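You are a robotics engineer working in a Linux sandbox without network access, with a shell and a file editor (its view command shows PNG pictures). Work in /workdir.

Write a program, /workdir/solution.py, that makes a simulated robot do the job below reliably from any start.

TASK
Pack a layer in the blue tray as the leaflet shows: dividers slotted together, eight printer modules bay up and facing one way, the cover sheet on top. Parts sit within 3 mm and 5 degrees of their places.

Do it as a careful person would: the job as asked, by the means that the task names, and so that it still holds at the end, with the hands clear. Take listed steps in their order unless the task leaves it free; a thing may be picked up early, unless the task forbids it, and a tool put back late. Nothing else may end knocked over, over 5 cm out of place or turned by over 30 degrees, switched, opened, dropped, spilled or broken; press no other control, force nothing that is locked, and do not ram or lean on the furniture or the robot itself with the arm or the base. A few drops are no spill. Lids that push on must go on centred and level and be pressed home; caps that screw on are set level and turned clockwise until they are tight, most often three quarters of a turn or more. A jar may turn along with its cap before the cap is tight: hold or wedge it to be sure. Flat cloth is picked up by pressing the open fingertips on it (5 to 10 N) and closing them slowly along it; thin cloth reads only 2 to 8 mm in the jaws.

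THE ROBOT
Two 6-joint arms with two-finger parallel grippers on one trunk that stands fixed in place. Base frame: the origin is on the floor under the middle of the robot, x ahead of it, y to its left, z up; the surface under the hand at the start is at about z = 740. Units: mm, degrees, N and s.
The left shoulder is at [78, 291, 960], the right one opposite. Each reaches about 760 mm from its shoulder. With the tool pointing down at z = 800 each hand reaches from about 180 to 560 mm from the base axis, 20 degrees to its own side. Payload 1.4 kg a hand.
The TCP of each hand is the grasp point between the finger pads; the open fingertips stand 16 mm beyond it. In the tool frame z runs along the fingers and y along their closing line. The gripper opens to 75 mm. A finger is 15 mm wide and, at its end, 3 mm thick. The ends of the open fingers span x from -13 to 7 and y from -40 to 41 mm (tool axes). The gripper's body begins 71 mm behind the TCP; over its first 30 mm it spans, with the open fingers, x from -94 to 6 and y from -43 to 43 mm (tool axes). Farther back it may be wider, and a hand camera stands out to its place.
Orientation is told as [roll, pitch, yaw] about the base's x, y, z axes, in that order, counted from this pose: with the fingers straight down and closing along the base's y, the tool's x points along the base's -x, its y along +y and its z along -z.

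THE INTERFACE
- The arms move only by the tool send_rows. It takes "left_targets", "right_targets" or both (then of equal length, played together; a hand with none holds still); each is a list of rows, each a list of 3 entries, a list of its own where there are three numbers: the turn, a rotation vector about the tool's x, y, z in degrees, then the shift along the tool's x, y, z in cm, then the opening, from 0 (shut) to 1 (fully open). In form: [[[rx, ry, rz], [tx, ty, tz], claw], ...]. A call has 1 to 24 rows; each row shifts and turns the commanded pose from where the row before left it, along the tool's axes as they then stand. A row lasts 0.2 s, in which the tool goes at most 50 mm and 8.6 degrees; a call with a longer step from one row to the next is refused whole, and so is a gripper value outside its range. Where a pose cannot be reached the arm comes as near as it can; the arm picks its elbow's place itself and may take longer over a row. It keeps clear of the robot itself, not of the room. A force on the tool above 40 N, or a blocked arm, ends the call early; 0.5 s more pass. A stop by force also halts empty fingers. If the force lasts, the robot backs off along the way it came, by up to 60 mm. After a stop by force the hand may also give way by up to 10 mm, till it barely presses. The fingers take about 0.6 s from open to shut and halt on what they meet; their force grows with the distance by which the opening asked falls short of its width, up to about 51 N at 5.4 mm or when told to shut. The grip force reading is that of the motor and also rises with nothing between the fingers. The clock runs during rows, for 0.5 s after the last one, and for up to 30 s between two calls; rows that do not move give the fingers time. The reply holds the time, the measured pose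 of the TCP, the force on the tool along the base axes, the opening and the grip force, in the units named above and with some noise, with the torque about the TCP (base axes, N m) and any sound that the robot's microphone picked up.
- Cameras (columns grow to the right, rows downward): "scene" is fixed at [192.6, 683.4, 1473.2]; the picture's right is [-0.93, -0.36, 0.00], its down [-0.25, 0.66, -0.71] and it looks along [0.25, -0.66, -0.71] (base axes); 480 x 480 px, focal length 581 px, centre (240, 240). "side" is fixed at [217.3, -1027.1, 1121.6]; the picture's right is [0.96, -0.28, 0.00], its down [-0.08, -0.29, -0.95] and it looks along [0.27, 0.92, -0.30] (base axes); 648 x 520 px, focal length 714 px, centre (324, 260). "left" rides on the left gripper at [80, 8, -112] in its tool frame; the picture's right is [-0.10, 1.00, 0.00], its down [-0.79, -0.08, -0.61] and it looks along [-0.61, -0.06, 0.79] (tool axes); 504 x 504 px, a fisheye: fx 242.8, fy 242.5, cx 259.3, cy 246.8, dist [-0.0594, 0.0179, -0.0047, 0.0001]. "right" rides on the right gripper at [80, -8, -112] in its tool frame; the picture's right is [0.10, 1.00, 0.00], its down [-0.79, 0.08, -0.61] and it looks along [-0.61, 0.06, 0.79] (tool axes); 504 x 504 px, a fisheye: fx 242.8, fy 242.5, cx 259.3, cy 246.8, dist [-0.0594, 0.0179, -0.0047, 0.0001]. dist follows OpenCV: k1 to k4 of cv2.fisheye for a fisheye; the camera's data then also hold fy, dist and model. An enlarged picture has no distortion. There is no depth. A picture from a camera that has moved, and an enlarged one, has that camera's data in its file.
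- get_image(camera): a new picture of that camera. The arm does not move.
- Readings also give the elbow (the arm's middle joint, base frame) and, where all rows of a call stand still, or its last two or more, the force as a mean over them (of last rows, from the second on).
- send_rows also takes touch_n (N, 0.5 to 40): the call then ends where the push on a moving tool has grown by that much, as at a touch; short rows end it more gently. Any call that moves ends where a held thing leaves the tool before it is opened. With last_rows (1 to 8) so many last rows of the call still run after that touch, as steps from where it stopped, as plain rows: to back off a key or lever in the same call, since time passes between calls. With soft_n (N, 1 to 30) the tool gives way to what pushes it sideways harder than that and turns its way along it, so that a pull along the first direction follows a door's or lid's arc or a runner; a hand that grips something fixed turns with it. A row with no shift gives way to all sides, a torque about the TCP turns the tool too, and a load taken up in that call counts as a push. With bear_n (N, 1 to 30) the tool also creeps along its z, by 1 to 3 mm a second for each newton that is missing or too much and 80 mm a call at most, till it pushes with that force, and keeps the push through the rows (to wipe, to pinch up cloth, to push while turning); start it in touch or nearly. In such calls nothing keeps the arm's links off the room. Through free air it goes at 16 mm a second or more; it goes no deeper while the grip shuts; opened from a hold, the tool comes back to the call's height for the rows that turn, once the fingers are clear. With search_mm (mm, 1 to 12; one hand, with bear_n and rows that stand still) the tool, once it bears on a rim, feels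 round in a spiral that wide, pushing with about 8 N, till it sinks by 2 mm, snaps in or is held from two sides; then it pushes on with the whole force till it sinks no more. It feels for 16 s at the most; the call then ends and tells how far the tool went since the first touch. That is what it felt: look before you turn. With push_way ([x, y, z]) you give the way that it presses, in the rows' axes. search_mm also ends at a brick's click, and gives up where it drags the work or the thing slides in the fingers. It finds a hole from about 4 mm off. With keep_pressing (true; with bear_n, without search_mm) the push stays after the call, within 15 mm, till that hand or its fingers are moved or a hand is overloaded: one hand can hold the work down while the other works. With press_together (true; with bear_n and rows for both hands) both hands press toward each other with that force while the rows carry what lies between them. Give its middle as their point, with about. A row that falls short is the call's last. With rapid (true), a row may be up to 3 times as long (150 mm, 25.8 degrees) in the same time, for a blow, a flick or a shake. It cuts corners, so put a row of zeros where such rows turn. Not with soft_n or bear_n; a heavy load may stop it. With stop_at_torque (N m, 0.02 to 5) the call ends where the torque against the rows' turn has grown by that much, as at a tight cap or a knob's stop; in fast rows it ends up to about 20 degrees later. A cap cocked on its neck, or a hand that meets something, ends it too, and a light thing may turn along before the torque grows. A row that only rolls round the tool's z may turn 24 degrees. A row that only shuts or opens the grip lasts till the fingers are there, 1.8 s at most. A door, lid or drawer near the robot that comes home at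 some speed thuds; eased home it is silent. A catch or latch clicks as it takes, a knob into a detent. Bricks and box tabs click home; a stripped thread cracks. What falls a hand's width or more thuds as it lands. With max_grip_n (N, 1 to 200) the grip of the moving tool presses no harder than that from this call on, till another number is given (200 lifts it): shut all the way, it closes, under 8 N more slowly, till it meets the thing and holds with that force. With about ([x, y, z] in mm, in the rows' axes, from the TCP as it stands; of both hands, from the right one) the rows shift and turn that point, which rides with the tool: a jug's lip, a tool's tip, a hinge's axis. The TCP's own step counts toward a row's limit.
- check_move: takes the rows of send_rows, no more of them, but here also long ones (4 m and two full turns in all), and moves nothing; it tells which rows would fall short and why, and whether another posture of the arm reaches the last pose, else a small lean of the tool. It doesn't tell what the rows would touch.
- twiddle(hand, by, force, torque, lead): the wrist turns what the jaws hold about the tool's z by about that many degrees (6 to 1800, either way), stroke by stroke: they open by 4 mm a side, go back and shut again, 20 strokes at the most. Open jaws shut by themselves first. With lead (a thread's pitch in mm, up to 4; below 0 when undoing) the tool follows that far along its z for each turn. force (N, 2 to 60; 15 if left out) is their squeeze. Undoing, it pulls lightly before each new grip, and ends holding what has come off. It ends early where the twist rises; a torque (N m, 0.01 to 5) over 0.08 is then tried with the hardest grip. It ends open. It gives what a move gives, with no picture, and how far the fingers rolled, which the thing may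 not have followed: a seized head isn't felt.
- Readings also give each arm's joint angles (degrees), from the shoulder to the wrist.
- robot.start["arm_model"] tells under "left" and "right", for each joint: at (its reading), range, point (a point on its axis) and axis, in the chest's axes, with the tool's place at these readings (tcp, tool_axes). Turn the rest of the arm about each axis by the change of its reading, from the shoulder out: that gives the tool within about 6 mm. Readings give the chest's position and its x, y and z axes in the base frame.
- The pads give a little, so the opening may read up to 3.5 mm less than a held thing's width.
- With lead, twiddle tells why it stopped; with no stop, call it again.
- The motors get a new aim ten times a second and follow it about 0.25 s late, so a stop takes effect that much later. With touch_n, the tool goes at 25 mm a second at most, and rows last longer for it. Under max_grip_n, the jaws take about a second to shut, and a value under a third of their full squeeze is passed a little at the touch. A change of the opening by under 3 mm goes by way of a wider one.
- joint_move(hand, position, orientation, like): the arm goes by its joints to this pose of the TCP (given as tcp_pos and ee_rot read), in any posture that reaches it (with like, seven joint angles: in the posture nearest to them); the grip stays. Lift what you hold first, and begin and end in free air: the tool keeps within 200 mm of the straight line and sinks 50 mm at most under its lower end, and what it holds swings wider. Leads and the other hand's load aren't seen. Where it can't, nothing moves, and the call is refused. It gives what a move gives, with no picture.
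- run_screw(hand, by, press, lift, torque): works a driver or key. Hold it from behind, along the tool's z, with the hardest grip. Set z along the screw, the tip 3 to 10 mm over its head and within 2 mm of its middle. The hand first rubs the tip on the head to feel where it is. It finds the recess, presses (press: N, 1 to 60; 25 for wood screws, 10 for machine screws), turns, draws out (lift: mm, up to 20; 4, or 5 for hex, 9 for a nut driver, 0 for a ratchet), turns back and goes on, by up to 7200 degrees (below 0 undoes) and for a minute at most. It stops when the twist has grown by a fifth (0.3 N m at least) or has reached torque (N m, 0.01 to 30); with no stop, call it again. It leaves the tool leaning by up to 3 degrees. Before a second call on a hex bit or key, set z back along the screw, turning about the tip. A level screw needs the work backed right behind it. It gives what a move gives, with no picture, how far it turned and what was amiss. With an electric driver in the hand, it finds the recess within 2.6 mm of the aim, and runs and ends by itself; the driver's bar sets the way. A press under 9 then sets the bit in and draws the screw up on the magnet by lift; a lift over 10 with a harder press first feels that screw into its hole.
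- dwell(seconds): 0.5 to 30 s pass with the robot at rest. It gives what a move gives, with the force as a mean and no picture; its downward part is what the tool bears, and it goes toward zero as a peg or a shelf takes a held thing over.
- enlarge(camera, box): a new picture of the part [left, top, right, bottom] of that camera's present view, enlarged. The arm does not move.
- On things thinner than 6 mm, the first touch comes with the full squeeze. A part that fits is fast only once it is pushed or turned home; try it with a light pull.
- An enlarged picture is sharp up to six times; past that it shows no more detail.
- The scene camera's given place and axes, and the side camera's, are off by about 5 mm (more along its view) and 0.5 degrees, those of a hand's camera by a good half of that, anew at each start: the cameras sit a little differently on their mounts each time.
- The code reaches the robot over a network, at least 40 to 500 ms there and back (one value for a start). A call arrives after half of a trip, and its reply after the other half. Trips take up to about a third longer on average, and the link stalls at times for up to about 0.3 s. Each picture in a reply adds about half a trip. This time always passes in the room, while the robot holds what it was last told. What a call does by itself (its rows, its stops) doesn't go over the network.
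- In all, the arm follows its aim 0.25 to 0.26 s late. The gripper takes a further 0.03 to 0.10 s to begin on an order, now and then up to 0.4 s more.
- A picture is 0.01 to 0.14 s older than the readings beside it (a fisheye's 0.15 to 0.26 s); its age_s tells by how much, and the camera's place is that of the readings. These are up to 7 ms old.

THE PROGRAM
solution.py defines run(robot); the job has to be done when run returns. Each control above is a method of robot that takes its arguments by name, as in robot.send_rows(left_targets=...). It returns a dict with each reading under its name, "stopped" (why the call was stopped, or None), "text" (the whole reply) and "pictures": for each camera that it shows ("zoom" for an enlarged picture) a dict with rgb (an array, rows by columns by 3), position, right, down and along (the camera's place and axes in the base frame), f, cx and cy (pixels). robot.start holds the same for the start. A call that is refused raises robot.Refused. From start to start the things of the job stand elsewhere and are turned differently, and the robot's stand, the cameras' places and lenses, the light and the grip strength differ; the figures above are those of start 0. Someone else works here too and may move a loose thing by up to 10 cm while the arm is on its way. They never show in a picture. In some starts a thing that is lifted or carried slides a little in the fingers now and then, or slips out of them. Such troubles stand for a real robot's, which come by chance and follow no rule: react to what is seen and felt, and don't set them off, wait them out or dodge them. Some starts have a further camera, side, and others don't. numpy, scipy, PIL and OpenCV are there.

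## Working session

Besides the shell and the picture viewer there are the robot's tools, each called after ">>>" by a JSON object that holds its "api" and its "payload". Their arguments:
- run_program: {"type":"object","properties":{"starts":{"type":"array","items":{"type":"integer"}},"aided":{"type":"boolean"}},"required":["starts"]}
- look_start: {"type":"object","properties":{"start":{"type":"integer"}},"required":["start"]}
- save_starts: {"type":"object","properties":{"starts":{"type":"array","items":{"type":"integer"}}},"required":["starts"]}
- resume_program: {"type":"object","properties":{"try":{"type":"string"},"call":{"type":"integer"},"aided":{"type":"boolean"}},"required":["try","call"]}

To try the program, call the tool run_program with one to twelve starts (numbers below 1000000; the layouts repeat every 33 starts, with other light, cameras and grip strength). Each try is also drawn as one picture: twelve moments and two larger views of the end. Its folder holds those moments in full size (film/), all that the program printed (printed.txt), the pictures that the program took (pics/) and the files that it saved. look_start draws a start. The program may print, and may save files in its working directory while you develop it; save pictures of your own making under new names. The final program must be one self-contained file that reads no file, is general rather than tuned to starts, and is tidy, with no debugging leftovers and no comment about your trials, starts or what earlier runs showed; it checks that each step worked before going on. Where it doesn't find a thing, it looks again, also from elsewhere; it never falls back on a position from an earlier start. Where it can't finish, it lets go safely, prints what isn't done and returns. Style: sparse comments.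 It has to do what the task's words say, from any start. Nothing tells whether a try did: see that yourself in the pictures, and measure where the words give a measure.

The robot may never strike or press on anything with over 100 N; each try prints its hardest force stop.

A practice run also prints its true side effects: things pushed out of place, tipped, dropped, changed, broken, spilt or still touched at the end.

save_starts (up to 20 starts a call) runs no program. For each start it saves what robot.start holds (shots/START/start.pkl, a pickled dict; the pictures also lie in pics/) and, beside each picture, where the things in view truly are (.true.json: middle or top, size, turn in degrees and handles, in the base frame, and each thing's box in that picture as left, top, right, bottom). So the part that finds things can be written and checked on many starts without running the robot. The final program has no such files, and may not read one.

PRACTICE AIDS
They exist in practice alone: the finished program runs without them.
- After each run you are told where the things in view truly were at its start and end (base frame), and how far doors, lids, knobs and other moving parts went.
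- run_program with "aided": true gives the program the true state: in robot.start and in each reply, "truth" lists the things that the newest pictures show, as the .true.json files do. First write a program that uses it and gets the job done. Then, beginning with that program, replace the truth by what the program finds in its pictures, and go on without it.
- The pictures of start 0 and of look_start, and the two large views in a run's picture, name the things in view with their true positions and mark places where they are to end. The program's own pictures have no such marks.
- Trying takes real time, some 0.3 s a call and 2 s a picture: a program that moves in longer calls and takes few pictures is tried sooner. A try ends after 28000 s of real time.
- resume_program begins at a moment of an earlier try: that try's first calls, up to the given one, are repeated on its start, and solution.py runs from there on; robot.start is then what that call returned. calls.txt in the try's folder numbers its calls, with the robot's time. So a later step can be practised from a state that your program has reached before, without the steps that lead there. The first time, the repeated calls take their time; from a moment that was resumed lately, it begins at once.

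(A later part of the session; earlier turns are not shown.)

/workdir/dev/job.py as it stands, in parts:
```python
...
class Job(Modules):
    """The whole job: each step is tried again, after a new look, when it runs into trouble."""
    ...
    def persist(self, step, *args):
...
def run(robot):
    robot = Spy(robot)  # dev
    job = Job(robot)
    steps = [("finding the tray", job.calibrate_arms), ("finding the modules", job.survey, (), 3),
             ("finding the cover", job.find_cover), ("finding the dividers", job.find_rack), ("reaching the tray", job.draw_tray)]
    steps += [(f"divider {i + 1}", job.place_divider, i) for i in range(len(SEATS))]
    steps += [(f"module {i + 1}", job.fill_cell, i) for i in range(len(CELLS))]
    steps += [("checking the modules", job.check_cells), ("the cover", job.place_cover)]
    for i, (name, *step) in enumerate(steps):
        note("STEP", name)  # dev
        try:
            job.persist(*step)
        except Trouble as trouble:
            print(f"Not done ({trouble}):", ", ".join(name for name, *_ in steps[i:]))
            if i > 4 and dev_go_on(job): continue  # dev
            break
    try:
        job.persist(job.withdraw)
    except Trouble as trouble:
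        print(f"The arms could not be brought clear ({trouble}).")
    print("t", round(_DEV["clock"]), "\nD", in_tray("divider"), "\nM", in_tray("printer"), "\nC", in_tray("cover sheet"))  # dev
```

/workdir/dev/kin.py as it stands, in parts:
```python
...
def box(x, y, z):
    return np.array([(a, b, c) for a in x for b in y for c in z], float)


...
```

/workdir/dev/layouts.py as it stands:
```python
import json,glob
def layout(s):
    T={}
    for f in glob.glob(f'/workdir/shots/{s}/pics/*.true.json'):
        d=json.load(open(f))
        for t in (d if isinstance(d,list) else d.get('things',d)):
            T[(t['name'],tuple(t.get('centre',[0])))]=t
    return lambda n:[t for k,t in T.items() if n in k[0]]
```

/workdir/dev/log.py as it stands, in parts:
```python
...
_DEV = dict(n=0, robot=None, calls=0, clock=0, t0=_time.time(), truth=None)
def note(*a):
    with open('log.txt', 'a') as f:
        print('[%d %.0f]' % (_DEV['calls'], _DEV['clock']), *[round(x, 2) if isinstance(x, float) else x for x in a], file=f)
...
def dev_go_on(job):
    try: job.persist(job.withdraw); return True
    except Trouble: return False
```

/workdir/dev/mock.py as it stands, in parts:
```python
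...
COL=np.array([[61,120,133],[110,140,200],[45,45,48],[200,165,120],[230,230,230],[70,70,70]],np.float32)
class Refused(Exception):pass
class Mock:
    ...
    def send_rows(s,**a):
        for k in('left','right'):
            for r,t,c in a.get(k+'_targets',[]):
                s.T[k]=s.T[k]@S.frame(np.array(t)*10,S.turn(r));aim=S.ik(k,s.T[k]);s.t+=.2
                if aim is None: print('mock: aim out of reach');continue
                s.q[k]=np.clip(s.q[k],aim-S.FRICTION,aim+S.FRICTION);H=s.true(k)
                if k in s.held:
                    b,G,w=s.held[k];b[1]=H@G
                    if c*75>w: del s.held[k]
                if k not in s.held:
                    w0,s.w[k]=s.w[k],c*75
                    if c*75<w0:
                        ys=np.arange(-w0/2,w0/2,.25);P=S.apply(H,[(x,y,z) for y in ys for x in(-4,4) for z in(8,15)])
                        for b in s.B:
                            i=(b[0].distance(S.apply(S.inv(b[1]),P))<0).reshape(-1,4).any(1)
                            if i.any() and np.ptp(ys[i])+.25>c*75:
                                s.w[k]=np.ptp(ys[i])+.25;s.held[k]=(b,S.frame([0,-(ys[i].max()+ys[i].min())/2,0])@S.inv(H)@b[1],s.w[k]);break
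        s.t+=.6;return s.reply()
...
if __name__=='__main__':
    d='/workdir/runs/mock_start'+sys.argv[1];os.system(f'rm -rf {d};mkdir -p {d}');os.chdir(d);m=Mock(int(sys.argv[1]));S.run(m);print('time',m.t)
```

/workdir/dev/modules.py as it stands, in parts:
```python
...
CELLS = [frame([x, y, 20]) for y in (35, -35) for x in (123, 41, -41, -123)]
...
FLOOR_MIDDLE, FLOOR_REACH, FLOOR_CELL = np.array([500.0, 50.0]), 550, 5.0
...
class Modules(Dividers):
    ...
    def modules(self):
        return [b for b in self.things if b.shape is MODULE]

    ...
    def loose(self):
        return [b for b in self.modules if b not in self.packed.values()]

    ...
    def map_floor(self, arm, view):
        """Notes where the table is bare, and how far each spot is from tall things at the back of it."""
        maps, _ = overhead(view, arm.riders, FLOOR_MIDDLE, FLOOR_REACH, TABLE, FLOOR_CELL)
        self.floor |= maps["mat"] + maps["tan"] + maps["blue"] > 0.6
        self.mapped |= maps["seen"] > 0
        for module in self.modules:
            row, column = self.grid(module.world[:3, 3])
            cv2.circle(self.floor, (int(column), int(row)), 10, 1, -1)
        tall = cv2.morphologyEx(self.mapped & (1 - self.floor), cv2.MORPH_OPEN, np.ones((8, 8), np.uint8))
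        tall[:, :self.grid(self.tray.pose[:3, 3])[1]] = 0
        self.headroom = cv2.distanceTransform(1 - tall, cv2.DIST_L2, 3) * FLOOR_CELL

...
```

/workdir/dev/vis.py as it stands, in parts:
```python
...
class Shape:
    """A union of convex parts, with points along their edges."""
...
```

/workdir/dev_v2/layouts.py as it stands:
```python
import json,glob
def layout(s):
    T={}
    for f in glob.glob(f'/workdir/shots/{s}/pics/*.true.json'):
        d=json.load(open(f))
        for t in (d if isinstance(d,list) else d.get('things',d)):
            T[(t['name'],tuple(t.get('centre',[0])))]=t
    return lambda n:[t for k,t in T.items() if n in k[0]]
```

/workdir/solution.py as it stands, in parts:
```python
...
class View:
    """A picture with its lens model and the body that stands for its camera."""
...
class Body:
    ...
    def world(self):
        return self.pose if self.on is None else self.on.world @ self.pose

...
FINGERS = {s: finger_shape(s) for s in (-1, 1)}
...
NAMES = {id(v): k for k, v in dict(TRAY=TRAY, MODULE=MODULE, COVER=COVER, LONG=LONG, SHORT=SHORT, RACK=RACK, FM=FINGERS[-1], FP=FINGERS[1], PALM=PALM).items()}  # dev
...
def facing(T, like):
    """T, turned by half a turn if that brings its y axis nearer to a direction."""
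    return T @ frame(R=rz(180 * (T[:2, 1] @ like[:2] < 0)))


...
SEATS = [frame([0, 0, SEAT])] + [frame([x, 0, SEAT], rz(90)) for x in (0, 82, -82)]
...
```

```bash
cd /workdir; pkill -f mock.py; cat >> dev/log.py <<'E'
_STATE = None
def save_state(job, i):
    table = []; ids = {}
    def enc(o):
        if isinstance(o, Shape): return ('@shape', NAMES[id(o)])
        if o is job.robot: return ('@robot',)
        if isinstance(o, View): return ('@view', o.mat)
        if isinstance(o, (Body, Arm, Scene)):
            if id(o) not in ids:
                ids[id(o)] = k = len(table); table.append(None)
                table[k] = (type(o).__name__, {a: enc(v) for a, v in vars(o).items() if a != 'reply'})
            return ('@obj', ids[id(o)])
        if isinstance(o, (list, tuple)): return [enc(v) for v in o]
        if isinstance(o, dict): return {k: enc(v) for k, v in o.items()}
        return o
    enc(job); os.makedirs('states', exist_ok=True)
    import zlib
    lens = {a.side: {k: v for k, v in a.lens.pic.items() if k != 'rgb'} for a in job.arms}
    open('states/%02d_call%d.z' % (i, _DEV['calls']), 'wb').write(zlib.compress(pickle.dumps((i, table, lens))))
def load_state(robot):
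    import zlib, base64
    i, table, lens = pickle.loads(zlib.decompress(base64.b64decode(_STATE)))
    objs = [object.__new__(globals()[n]) for n, _ in table]
    shapes = {v: next(o for o in list(globals().values()) + list(FINGERS.values()) if id(o) == k) for k, v in NAMES.items()}
    def dec(o):
        if isinstance(o, tuple): return shapes[o[1]] if o[0] == '@shape' else robot if o[0] == '@robot' else o[1] if o[0] == '@view' else objs[o[1]]
        if isinstance(o, list): return [dec(v) for v in o]
        if isinstance(o, dict): return {k: dec(v) for k, v in o.items()}
        return o
    for o, (_, d) in zip(objs, table): vars(o).update({k: dec(v) for k, v in d.items()})
    for a in objs[0].arms: a.lens = View(dict(lens[a.side], rgb=np.zeros((504, 504, 3))), a.camera, a.lens)
    return objs[0], i
def dev_begin(robot):
    if _STATE: return load_state(robot)
    return Job(robot), 0
def dev_crash():
    import traceback; note(traceback.format_exc()); print('CRASH', traceback.format_exc()[-300:])
E
python - <<'E'
def sub(f,a,b,n=1):
    s=open(f).read();assert s.count(a)>=1,(f,a);open(f,'w').write(s.replace(a,b) if n==0 else s.replace(a,b,n))
sub('dev/job.py','''    job = Job(robot)
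''','''    job = Job(robot)  # final
    job, first = dev_begin(robot)  # dev
''')
sub('dev/job.py','''        note("STEP", name)  # dev
''','''        if i < first or dev_skip(job, i): continue  # dev
        note("STEP", name); save_state(job, i)  # dev
''')
sub('dev/job.py','''            break
    try:
        job.persist(job.withdraw)''','''            break
        except Exception: dev_crash()  # dev
    try:
        job.persist(job.withdraw)''')
sub('dev/modules.py','''cv2.distanceTransform(1 - tall, cv2.DIST_L2, 3) * FLOOR_CELL''','''np.minimum(cv2.distanceTransform(1 - tall, cv2.DIST_L2, 3), 20) * FLOOR_CELL''')
sub('dev/mock.py','''m=Mock(int(sys.argv[1]));S.run(m)''','''m=Mock(int(sys.argv[1]))
    def skip(job,i):
        if 5<=i<=8:
            b=[b for b in job.things if b.on is job.rack][0];t=min((t for t in m.B if t[0] is b.shape),key=lambda t:np.linalg.norm(t[1][:3,3]-b.world[:3,3]))
            b.pose,b.on=S.SEATS[i-5],job.tray;t[1]=S.facing(m.B[0][1],[1,0])@b.pose;return True
    S.dev_skip=skip;S.run(m)''')
E
echo "def dev_skip(job, i): return False" >> dev/log.py
cat > build.py <<'E'
"""python build.py [final] [state=path] [extra=file]"""
import sys,re,base64
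final='final' in sys.argv;opt=dict(a.split('=') for a in sys.argv[1:] if '=' in a)
out=[] if final else [open('dev/log.py').read()]
if 'state' in opt: out.append('_STATE = %r\n'%base64.b64encode(open(opt['state'],'rb').read()))
for p in ['kin','vis','shapes','arm','find','eyes','strips','modules','job']+([opt['extra']] if 'extra' in opt else []):
    L=[]
    for l in open(f'dev/{p}.py').read().split('\n'):
        if l.endswith('# dev') and (final or re.match(r'from \w+ import \*',l)): continue
        if l.endswith('  # final'):
            if not final: continue
            l=l[:-9]
        L.append(l)
    out.append('\n'.join(L).strip('\n')+'\n')
open('solution.py','w').write('\n\n'.join(out))
E
python build.py; (timeout 2400 python -u dev/mock.py 0 > /tmp/mock0.txt 2>&1 &); (timeout 2400 python -u dev/mock.py 13 > /tmp/mock13.txt 2>&1 &) ; sleep 560; cat /tmp/mock0.txt /tmp/mock13.txt
```

```text
rc [a module was missed] rc [a module was missed] rc [a module was missed] rc [a module was missed] rc [a module was missed] Not done (a module was missed): module 1, module 2, module 3, module 4, module 5, module 6, module 7, module 8, checking the modules, the cover
rc [a module was not where it had been] rc [a module was missed] rc [a module was missed] rc [a module was missed] rc [a module was missed] Not done (a module was missed): module 2, module 3, module 4, module 5, module 6, module 7, module 8, checking the modules, the cover
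lc [a module was missed] lc [a module was missed] lc [a module was missed] lc [a module was missed] lc [a module was missed] Not done (a module was missed): module 3, module 4, module 5, module 6, module 7, module 8, checking the modules, the cover
lc [a module was not where it had been] lc [a module was missed] lc [a module was missed] lc [a module was missed] lc [a module was missed] Not done (a module was missed): module 4, module 5, module 6, module 7, module 8, checking the modules, the cover
rc [a module was missed] rc [a module was missed] rc [a module was missed] rc [a module was missed] rc [a module was missed] Not done (a module was missed): module 5, module 6, module 7, module 8, checking the modules, the cover
lc rc [a module was missed] rc [a module was missed] rc [a module was missed] rc [a module was missed] rc [a module was missed] Not done (a module was missed): module 1, module 2, module 3, module 4, module 5, module 6, module 7, module 8, checking the modules, the cover
rc [a module was not where it had been] lc [a module was missed] lc [a module was missed] lc [a module was missed] lc [a module was missed] Not done (a module was missed): module 2, module 3, module 4, module 5, module 6, module 7, module 8, checking the modules, the cover
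lc [a module was not where it had been] lc [a module was missed] lc [a module was missed] lc [a module was missed] lc [a module was missed] Not done (a module was missed): module 3, module 4, module 5, module 6, module 7, module 8, checking the modules, the cover
lc [a module was not where it had been] lc [a module was missed] lc [a module was missed] lc [a module was missed] lc [a module was missed] Not done (a module was missed): module 4, module 5, module 6, module 7, module 8, checking the modules, the cover
lc [a module was missed] lc [a module was missed] lc [a module was missed] lc [a module was missed] lc [a module was missed] Not done (a module was missed): module 5, module 6, module 7, module 8, checking the modules, the cover
lc 
```

```bash
cd /workdir; pkill -f mock.py; grep -v '^      [A-Z]' runs/mock_start0/log.txt | grep -v 'look ' | grep -v nudge | head -60 | cut -c1-200
```

```text
[0 0] STEP finding the tray
[6 5] fingers right [ 0.06  0.03 -0.    0.01 -0.02  0.01] [array([0.93, 0.98, 0.76]), array([0.94, 0.98, 0.81])]
[22 27] calibrated right [0.23 0.24 0.31 0.2  0.3  0.11 0.38] 
 [-0.    0.12 -0.19  0.13  0.    0.12  0.    0.05  0.05  0.32 -0.12  0.    0.08  0.   -0.    0.03  0.11  0.04  0.03 -0.13  0.13 -0.06 -0.05  0.01] [ 477.18 -141.6   740.  ] -83.91
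[26 35] fingers left [-0.01 -0.04  0.01 -0.02  0.    0.  ] [array([0.94, 0.98, 0.81]), array([0.93, 0.98, 0.76])]
[40 55] calibrated left [0.23 0.25 0.32 0.2  0.3  0.12 0.37 0.47 0.2  0.18 0.26 0.36 0.23 0.27] 
 [ 0.04 -0.07  0.06 -0.05  0.02  0.06  0.    0.05  0.05  0.4  -0.12  0.    0.05 -0.    0.    0.04  0.1   0.05  0.08 -0.13  0.01 -0.   -0.05  0.02] [ 477.13 -141.46  740.  ] -83.91
[40 55] STEP finding the modules
[40 55] vantage left 360 58 163.44
[43 59] candidate 1.38 [269.5  89.5] True 0.97 22.14 
[44 59] candidate 1.38 [347.5 256. ] True 0.98 0.18 
[45 59] candidate 1.35 [239.5 211. ] True 0.98 22.97 
[46 59] candidate 1.3 [485.5 340. ] True 0.96 0.13 
[47 59] candidate 1.28 [449.5 101.5] True 0.97 0.17 
[48 59] candidate 1.17 [602.5 341.5] True 0.97 0.12 
[49 59] candidate 1.07 [457.  233.5] True 0.98 0.19 
[50 59] candidate 0.97 [719.5 155.5] False 0.13 0.0 
[51 59] candidate 0.84 [692.5 124. ] False 0.12 0.0 
[52 59] candidate 0.8 [563.5 353.5] False 0.08 0.0 
[53 59] candidate 0.71 [227.5  85. ] False 0.05 0.0 
[53 59] vantage left 360 50 165.96
[56 62] candidate 1.32 [727.5 142.5] True 0.97 0.09 
[57 62] candidate 0.75 [690. 126.] False 0.03 0.0 
[57 62] vantage right 360 58 -138.37
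[60 65] candidate 0.7 [226.5  75. ] False 0.06 0.0 
[61 65] candidate 0.67 [459.  145.5] False 0.08 0.0 
[62 65] candidate 0.56 [499.5 229.5] False 0.07 0.0 
[63 65] candidate 0.49 [444.  190.5] False 0.02 0.0 
[64 65] candidate 0.48 [202.5 183. ] False 0.07 0.0 
[64 65] STEP finding the cover
[64 65] vantage right 300 70 157.7
[66 68] cover 
[66 68] STEP finding the dividers
[66 68] vantage right 300 70 -150.87
[68 71] rack 
[68 71] STEP reaching the tray
[68 71] pull 0
[68 71] STEP module 1
[68 71] MOVE 0 right cell 1.65 [451.09 100.53 758.95] -11.0 grip 3.5 1.0 [ 524.98 -260.06  760.  ]
[72 77]    at module [ 1.06 -0.93  0.21 -0.14  0.09 -0.03] [0.98 0.98 0.98] 
[75 82]    gripped 14.0 [ 0.62 -0.2   0.5  -0.08  0.04  0.  ]
[75 82] TROUBLE fill_cell (0,) a module was missed
[77 84] MOVE 0 right cell 1.62 [451.94  99.42 759.16] -11.03 grip 3.5 1.0 [ 524.98 -260.06  760.  ]
[80 86]    at module [-6.18  0.84  0.03 -0.03 -0.08  0.09] [0.98 0.98 0.99] 
[83 91]    gripped 12.25 [ 0.11  0.63  0.6  -0.12  0.02 -0.  ]
[83 91] TROUBLE fill_cell (0,) a module was missed
[85 93] MOVE 0 right cell 1.18 [446.04 101.42 759.18] -10.94 grip 3.5 1.0 [ 524.98 -260.06  760.  ]
[88 96]    at module [-6.21  0.31 -0.02  0.11  0.19  0.12] [0.98 0.98 0.98] 
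[91 100]    gripped 12.25 [ 0.18  0.21  0.39 -0.02  0.04 -0.  ]
[91 100] TROUBLE fill_cell (0,) a module was missed
[93 103] MOVE 0 right cell 1.0 [440.   102.91 759.14] -10.81 grip 3.5 1.0 [ 524.98 -260.06  760.  ]
[96 105]    at module [-5.54 -0.14  0.03 -0.06 -0.05 -0.05] [0.98 0.98 0.98] 
[99 109]    gripped 12.5 [-0.03  0.17  0.28 -0.04 -0.02 -0.  ]
[99 109] TROUBLE fill_cell (0,) a module was missed
[101 112] MOVE 0 right cell 1.0 [434.53 103.8  759.18] -10.87 grip 3.5 1.0 [ 524.98 -260.06  760.  ]
[104 114]    at module [-5.82  0.15 -0.03  0.05  0.05  0.03] [0.98 0.98 0.98] 
[107 118]    gripped 12.5 [ 0.09 -0.03  0.14  0.02  0.02 -0.  ]
[107 118] TROUBLE fill_cell (0,) a module was missed
[109 125] STEP module 2
[109 125] MOVE 1 right cell 1.0 [428.85 105.05 759.15] -10.83 grip 3.5 1.0 [ 516.28 -178.52  760.  ]
```

```bash
cd /workdir; python - <<'E'
def sub(f,a,b,n=1):
    s=open(f).read();assert s.count(a)>=1,(f,a);open(f,'w').write(s.replace(a,b) if n==0 else s.replace(a,b,n))
sub('dev/mock.py','class Refused','''HOLLOW=S.Shape([(S.box((31*s,34.5*s),(-29,25),(-16,11)),2) for s in(-1,1)]+[(S.box((-31,31),(-29,-27.4),(-5,11)),2),(S.box((-31,31),(11,24.6),(-8,13.7)),2)],5)
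class Refused''')
sub('dev/mock.py','i=(b[0].distance','i=((HOLLOW if b[0] is S.MODULE else b[0]).distance')
E
(timeout 2400 python -u dev/mock.py 0 > /tmp/mock0.txt 2>&1 &); (timeout 2400 python -u dev/mock.py 13 > /tmp/mock13.txt 2>&1 &) ; sleep 400; cat /tmp/mock0.txt /tmp/mock13.txt;  grep -v '^      [A-Z]' runs/mock_start0/log.txt | grep -v 'look ' | grep -v nudge | tail -40 | cut -c1-200
```

```text
rc rc lc lc lr rc lc lr rc lr rc rc lc lc lc lc lr rc lr rc lr [a module was missed] lr [a module needs another grip] [no module can be brought to its cell] [no module can be brought to its cell] [no module can be brought to its cell] Not done (no module can be brought to its cell): module 8, checking the modules, the cover
[no module can be brought to its cell] [no module can be brought to its cell] [241 290] STEP module 7
[241 290] MOVE 6 left relay 1.0 [241.02 207.53 759.83] 35.0 grip 3.5 1.0 [310.   40.  756.5]
[244 294]    at module [-0.72 -0.25 -0.03 -0.11  0.13  0.13] [0.97 0.99 0.94] 
[248 300]    gripped 3.5 [-1.02  0.39 -0.58 -0.11 -0.23  0.07]
[250 302]    held [ 0.35  1.31 -0.3   0.3   0.01  0.08] [0.97 0.98 0.96]
[253 306]    watch [-1.11  0.82 52.66  0.11  0.3   0.02] [0.96 0.98 0.95] [0.6  0.79 0.85]
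[259 316] MOVE 6 right cell 0.0 [309.43  40.67 754.97] 0.02 grip 3.5 0.0 [ 437.78 -104.11  760.  ]
[263 325]    at module [ 1.13 -0.56  0.08  0.12 -0.2  -0.25] [0.98 0.99 0.98] 
[266 330]    gripped 3.5 [ 0.01  0.03  0.   -0.07 -0.04 -0.  ]
[268 331]    held [-0.24  0.45 -0.1   0.06  0.01  0.06] [0.97 0.98 0.98]
[272 337]    watch [ 0.87 -3.35 50.66  0.04 -0.14 -0.23] [0.95 0.95 0.96] [0.95 0.99 0.94]
[275 341]    watch [-0.07 -0.21  3.69 -0.2   0.05  0.14] [0.95 0.96 0.98] [0.94 0.98 0.95]
[278 343]    watch [ 1.2   0.31 -0.81  0.03 -0.4   0.05] [0.97 0.96 0.98] [0.94 0.98 0.95]
[284 349]    packed 6 True [ 1.16  0.29 -0.79 -0.05 -0.36  0.17] [0.99 0.99 0.99] 
[284 349] STEP module 8
[284 349] MOVE 7 left relay 20.96 [732.83 141.74 756.33] 114.1 grip 3.5 16.9 [310.   40.  756.5]
[287 354]    at module [-0.03 -0.05 -0.44  0.09  0.06 -0.06] [0.97 0.96 0.99] 
[290 359]    gripped 6.5 [ 0.71  0.35  0.43 -0.04  0.06 -0.  ]
[292 360]    held [  2.31   0.33  -6.75  -0.16 -14.96  -0.03] [0.96 0.88 0.99]
[296 370]    watch [ 3.66 16.47 55.82  0.02 -0.22  0.05] [0.93 0.86 0.98] [0.93 0.99 0.95]
[302 380] MOVE 7 right cell 0.0 [310.07  39.97 756.36] 0.0 grip 3.5 0.0 [429.01 -22.63 760.  ]
[306 389]    at module [ 0.81 -0.96  0.17 -0.1   0.02 -0.17] [0.98 0.99 0.98] 
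[309 394]    gripped 3.5 [ 0.   -0.02 -0.02 -0.07 -0.04 -0.04]
[311 396]    held [-0.29  0.09 -0.05 -0.07 -0.07  0.06] [0.97 0.98 0.98]
[315 401]    watch [ 1.23 -3.47 49.89 -0.05 -0.1  -0.14] [0.95 0.95 0.96] [0.94 0.99 0.91]
[318 405]    watch [ 0.71  0.06  3.6   0.07 -0.12  0.08] [0.97 0.98 0.98] [0.93 0.98 0.96]
[320 406]    watch [ 0.78  0.13 -1.1   0.   -0.31 -0.03] [0.97 0.98 0.98] [0.93 0.98 0.96]
[326 412]    packed 7 True [ 0.68 -0.02 -0.94 -0.11 -0.24  0.03] [0.98 0.99 0.99] 
[326 412] STEP checking the modules
[326 412] vantage right 230 70 -169.71
[329 414]    packed 0 True [ 0.55  0.11 -0.5  -0.4  -0.18 -0.07] [0.99 0.99 0.98] 
[330 414]    packed 1 True [ 0.1   0.49 -0.86 -0.3  -0.27  0.08] [0.96 0.98 0.98] 
[331 414]    packed 4 True [-1.15  0.18 -0.32  0.04  0.01  0.35] [0.97 1.   0.95] 
[332 414]    packed 5 True [-0.11 -0.8  -0.6   0.23 -0.13 -0.26] [0.99 0.98 0.95] 
[332 414] vantage right 230 62 -149.57
[335 416]    packed 2 True [ 0.1  -0.38 -0.97 -0.58 -0.58  1.31] [0.98 0.99 0.99] 
[336 416]    packed 3 True [ 0.54 -0.29 -0.74  0.55 -0.36 -0.33] [0.97 0.98 0.98] 
[337 416]    packed 6 True [ 1.16  0.32 -0.78 -0.14 -0.36  0.17] [0.96 0.99 0.97] 
[338 416]    packed 7 True [ 0.66  0.03 -0.92 -0.08 -0.46 -0.04] [0.98 1.   0.98] 
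[338 416] STEP the cover
```

```bash
cd /workdir; sleep 45; cat /tmp/mock0.txt; pkill -f "mock.py 13"; grep -v '^      [A-Z]' runs/mock_start0/log.txt | grep -v 'look ' | grep -v nudge | tail -14 | cut -c1-200
```

```text
rc rc lc lc lr rc lc lr rc lr rc [the cover was missed] [the cover was missed] [the cover was missed] [the cover was missed] [the cover was missed] Not done (the cover was missed): the cover
t 469 
D  
M  
C 
time 468.7999999999902
[336 416]    packed 3 True [ 0.54 -0.29 -0.74  0.55 -0.36 -0.33] [0.97 0.98 0.98] 
[337 416]    packed 6 True [ 1.16  0.32 -0.78 -0.14 -0.36  0.17] [0.96 0.99 0.97] 
[338 416]    packed 7 True [ 0.66  0.03 -0.92 -0.08 -0.46 -0.04] [0.98 1.   0.98] 
[338 416] STEP the cover
[346 427]    gripped 0.0 [-0.18  0.11 -0.23 -0.02 -0.04  0.08] [0.97 0.99 0.99] 
[346 427] TROUBLE place_cover () the cover was missed
[355 437]    gripped 0.0 [-0.63 -0.4   0.01  0.03 -0.04  0.02] [0.97 0.99 0.99] 
[355 437] TROUBLE place_cover () the cover was missed
[364 446]    gripped 0.0 [-0.58 -0.42  0.07  0.04 -0.03  0.03] [0.97 0.99 0.99] 
[364 446] TROUBLE place_cover () the cover was missed
[373 455]    gripped 0.0 [-0.51 -0.43  0.11  0.03 -0.01 -0.  ] [0.97 0.99 0.99] 
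[373 455] TROUBLE place_cover () the cover was missed
[382 464]    gripped 0.0 [-0.46 -0.42  0.13  0.03  0.    0.02] [0.97 0.99 0.99] 
[382 464] TROUBLE place_cover () the cover was missed
```

```bash
cd /workdir; sed -i 's/for z in(8,15)\]/for z in(11,12.5)]/' dev/mock.py; python - <<'E'
def sub(f,a,b,n=1):
    s=open(f).read();assert s.count(a)>=1,(f,a);open(f,'w').write(s.replace(a,b) if n==0 else s.replace(a,b,n))
sub('dev/mock.py','''    S.dev_skip''','''        if 9<=i<9+int(sys.argv[2]):
            b=job.loose[0];t=min((t for t in m.B if t[0] is b.shape),key=lambda t:np.linalg.norm(t[1][:3,3]-b.world[:3,3]))
            b.pose,b.on=S.CELLS[i-9],job.tray;t[1]=S.facing(m.B[0][1],[1,0])@b.pose;job.packed[i-9]=b;return True
    S.dev_skip''')
E
timeout 500 python -u dev/mock.py 0 8;  grep -v '^      [A-Z]' runs/mock_start0/log.txt | grep -v 'look ' | grep -v nudge | tail -14 | cut -c1-200
```

```text
t 123 
D  
M  
C 
time 122.60000000000075
[73 73]    packed 4 True [-0.03  0.01  0.11  0.17 -0.08  0.  ] [0.97 1.   0.96] 
[74 73]    packed 5 True [ 0.    0.02  0.07  0.19 -0.03 -0.02] [0.97 1.   0.96] 
[74 73] vantage right 230 62 -149.5
[77 75]    packed 2 True [ 0.    0.05 -0.01 -0.23  0.   -0.  ] [0.98 0.99 0.98] 
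[78 75]    packed 3 True [-0.06  0.1  -0.1  -0.21  0.04  0.05] [0.98 0.99 0.99] 
[79 75]    packed 6 True [ 0.01  0.04 -0.    0.05 -0.    0.01] [0.97 0.99 0.97] 
[80 75]    packed 7 True [ 0.    0.03  0.01  0.01  0.   -0.  ] [0.97 0.99 0.98] 
[80 75] STEP the cover
[88 88]    gripped 22.75 [-0.21  0.02 -0.29 -0.04 -0.02 -0.08] [0.97 0.99 0.99] 
[93 96] vantage left 510 38 138
[98 100]    cover [ 0.38  0.83 44.3   0.08 -0.01  0.01] [0.99 0.99 1.  ] [0.98 0.99 0.98] 
[101 102]    cover [ 0.5   0.38  8.57  0.05 -0.02  0.01] [0.99 0.99 1.  ] [0.98 0.99 0.98] 
[108 110]    cover [-0.5   0.01 -1.38 -0.35  0.18 -0.04] [0.99 0.99 1.  ] [0.97 1.   0.98] 
[114 116]    cover [-0.44  0.1  -1.31 -0.46  0.13 -0.03] [0.99 1.   1.  ] [0.97 1.   0.98] 
```

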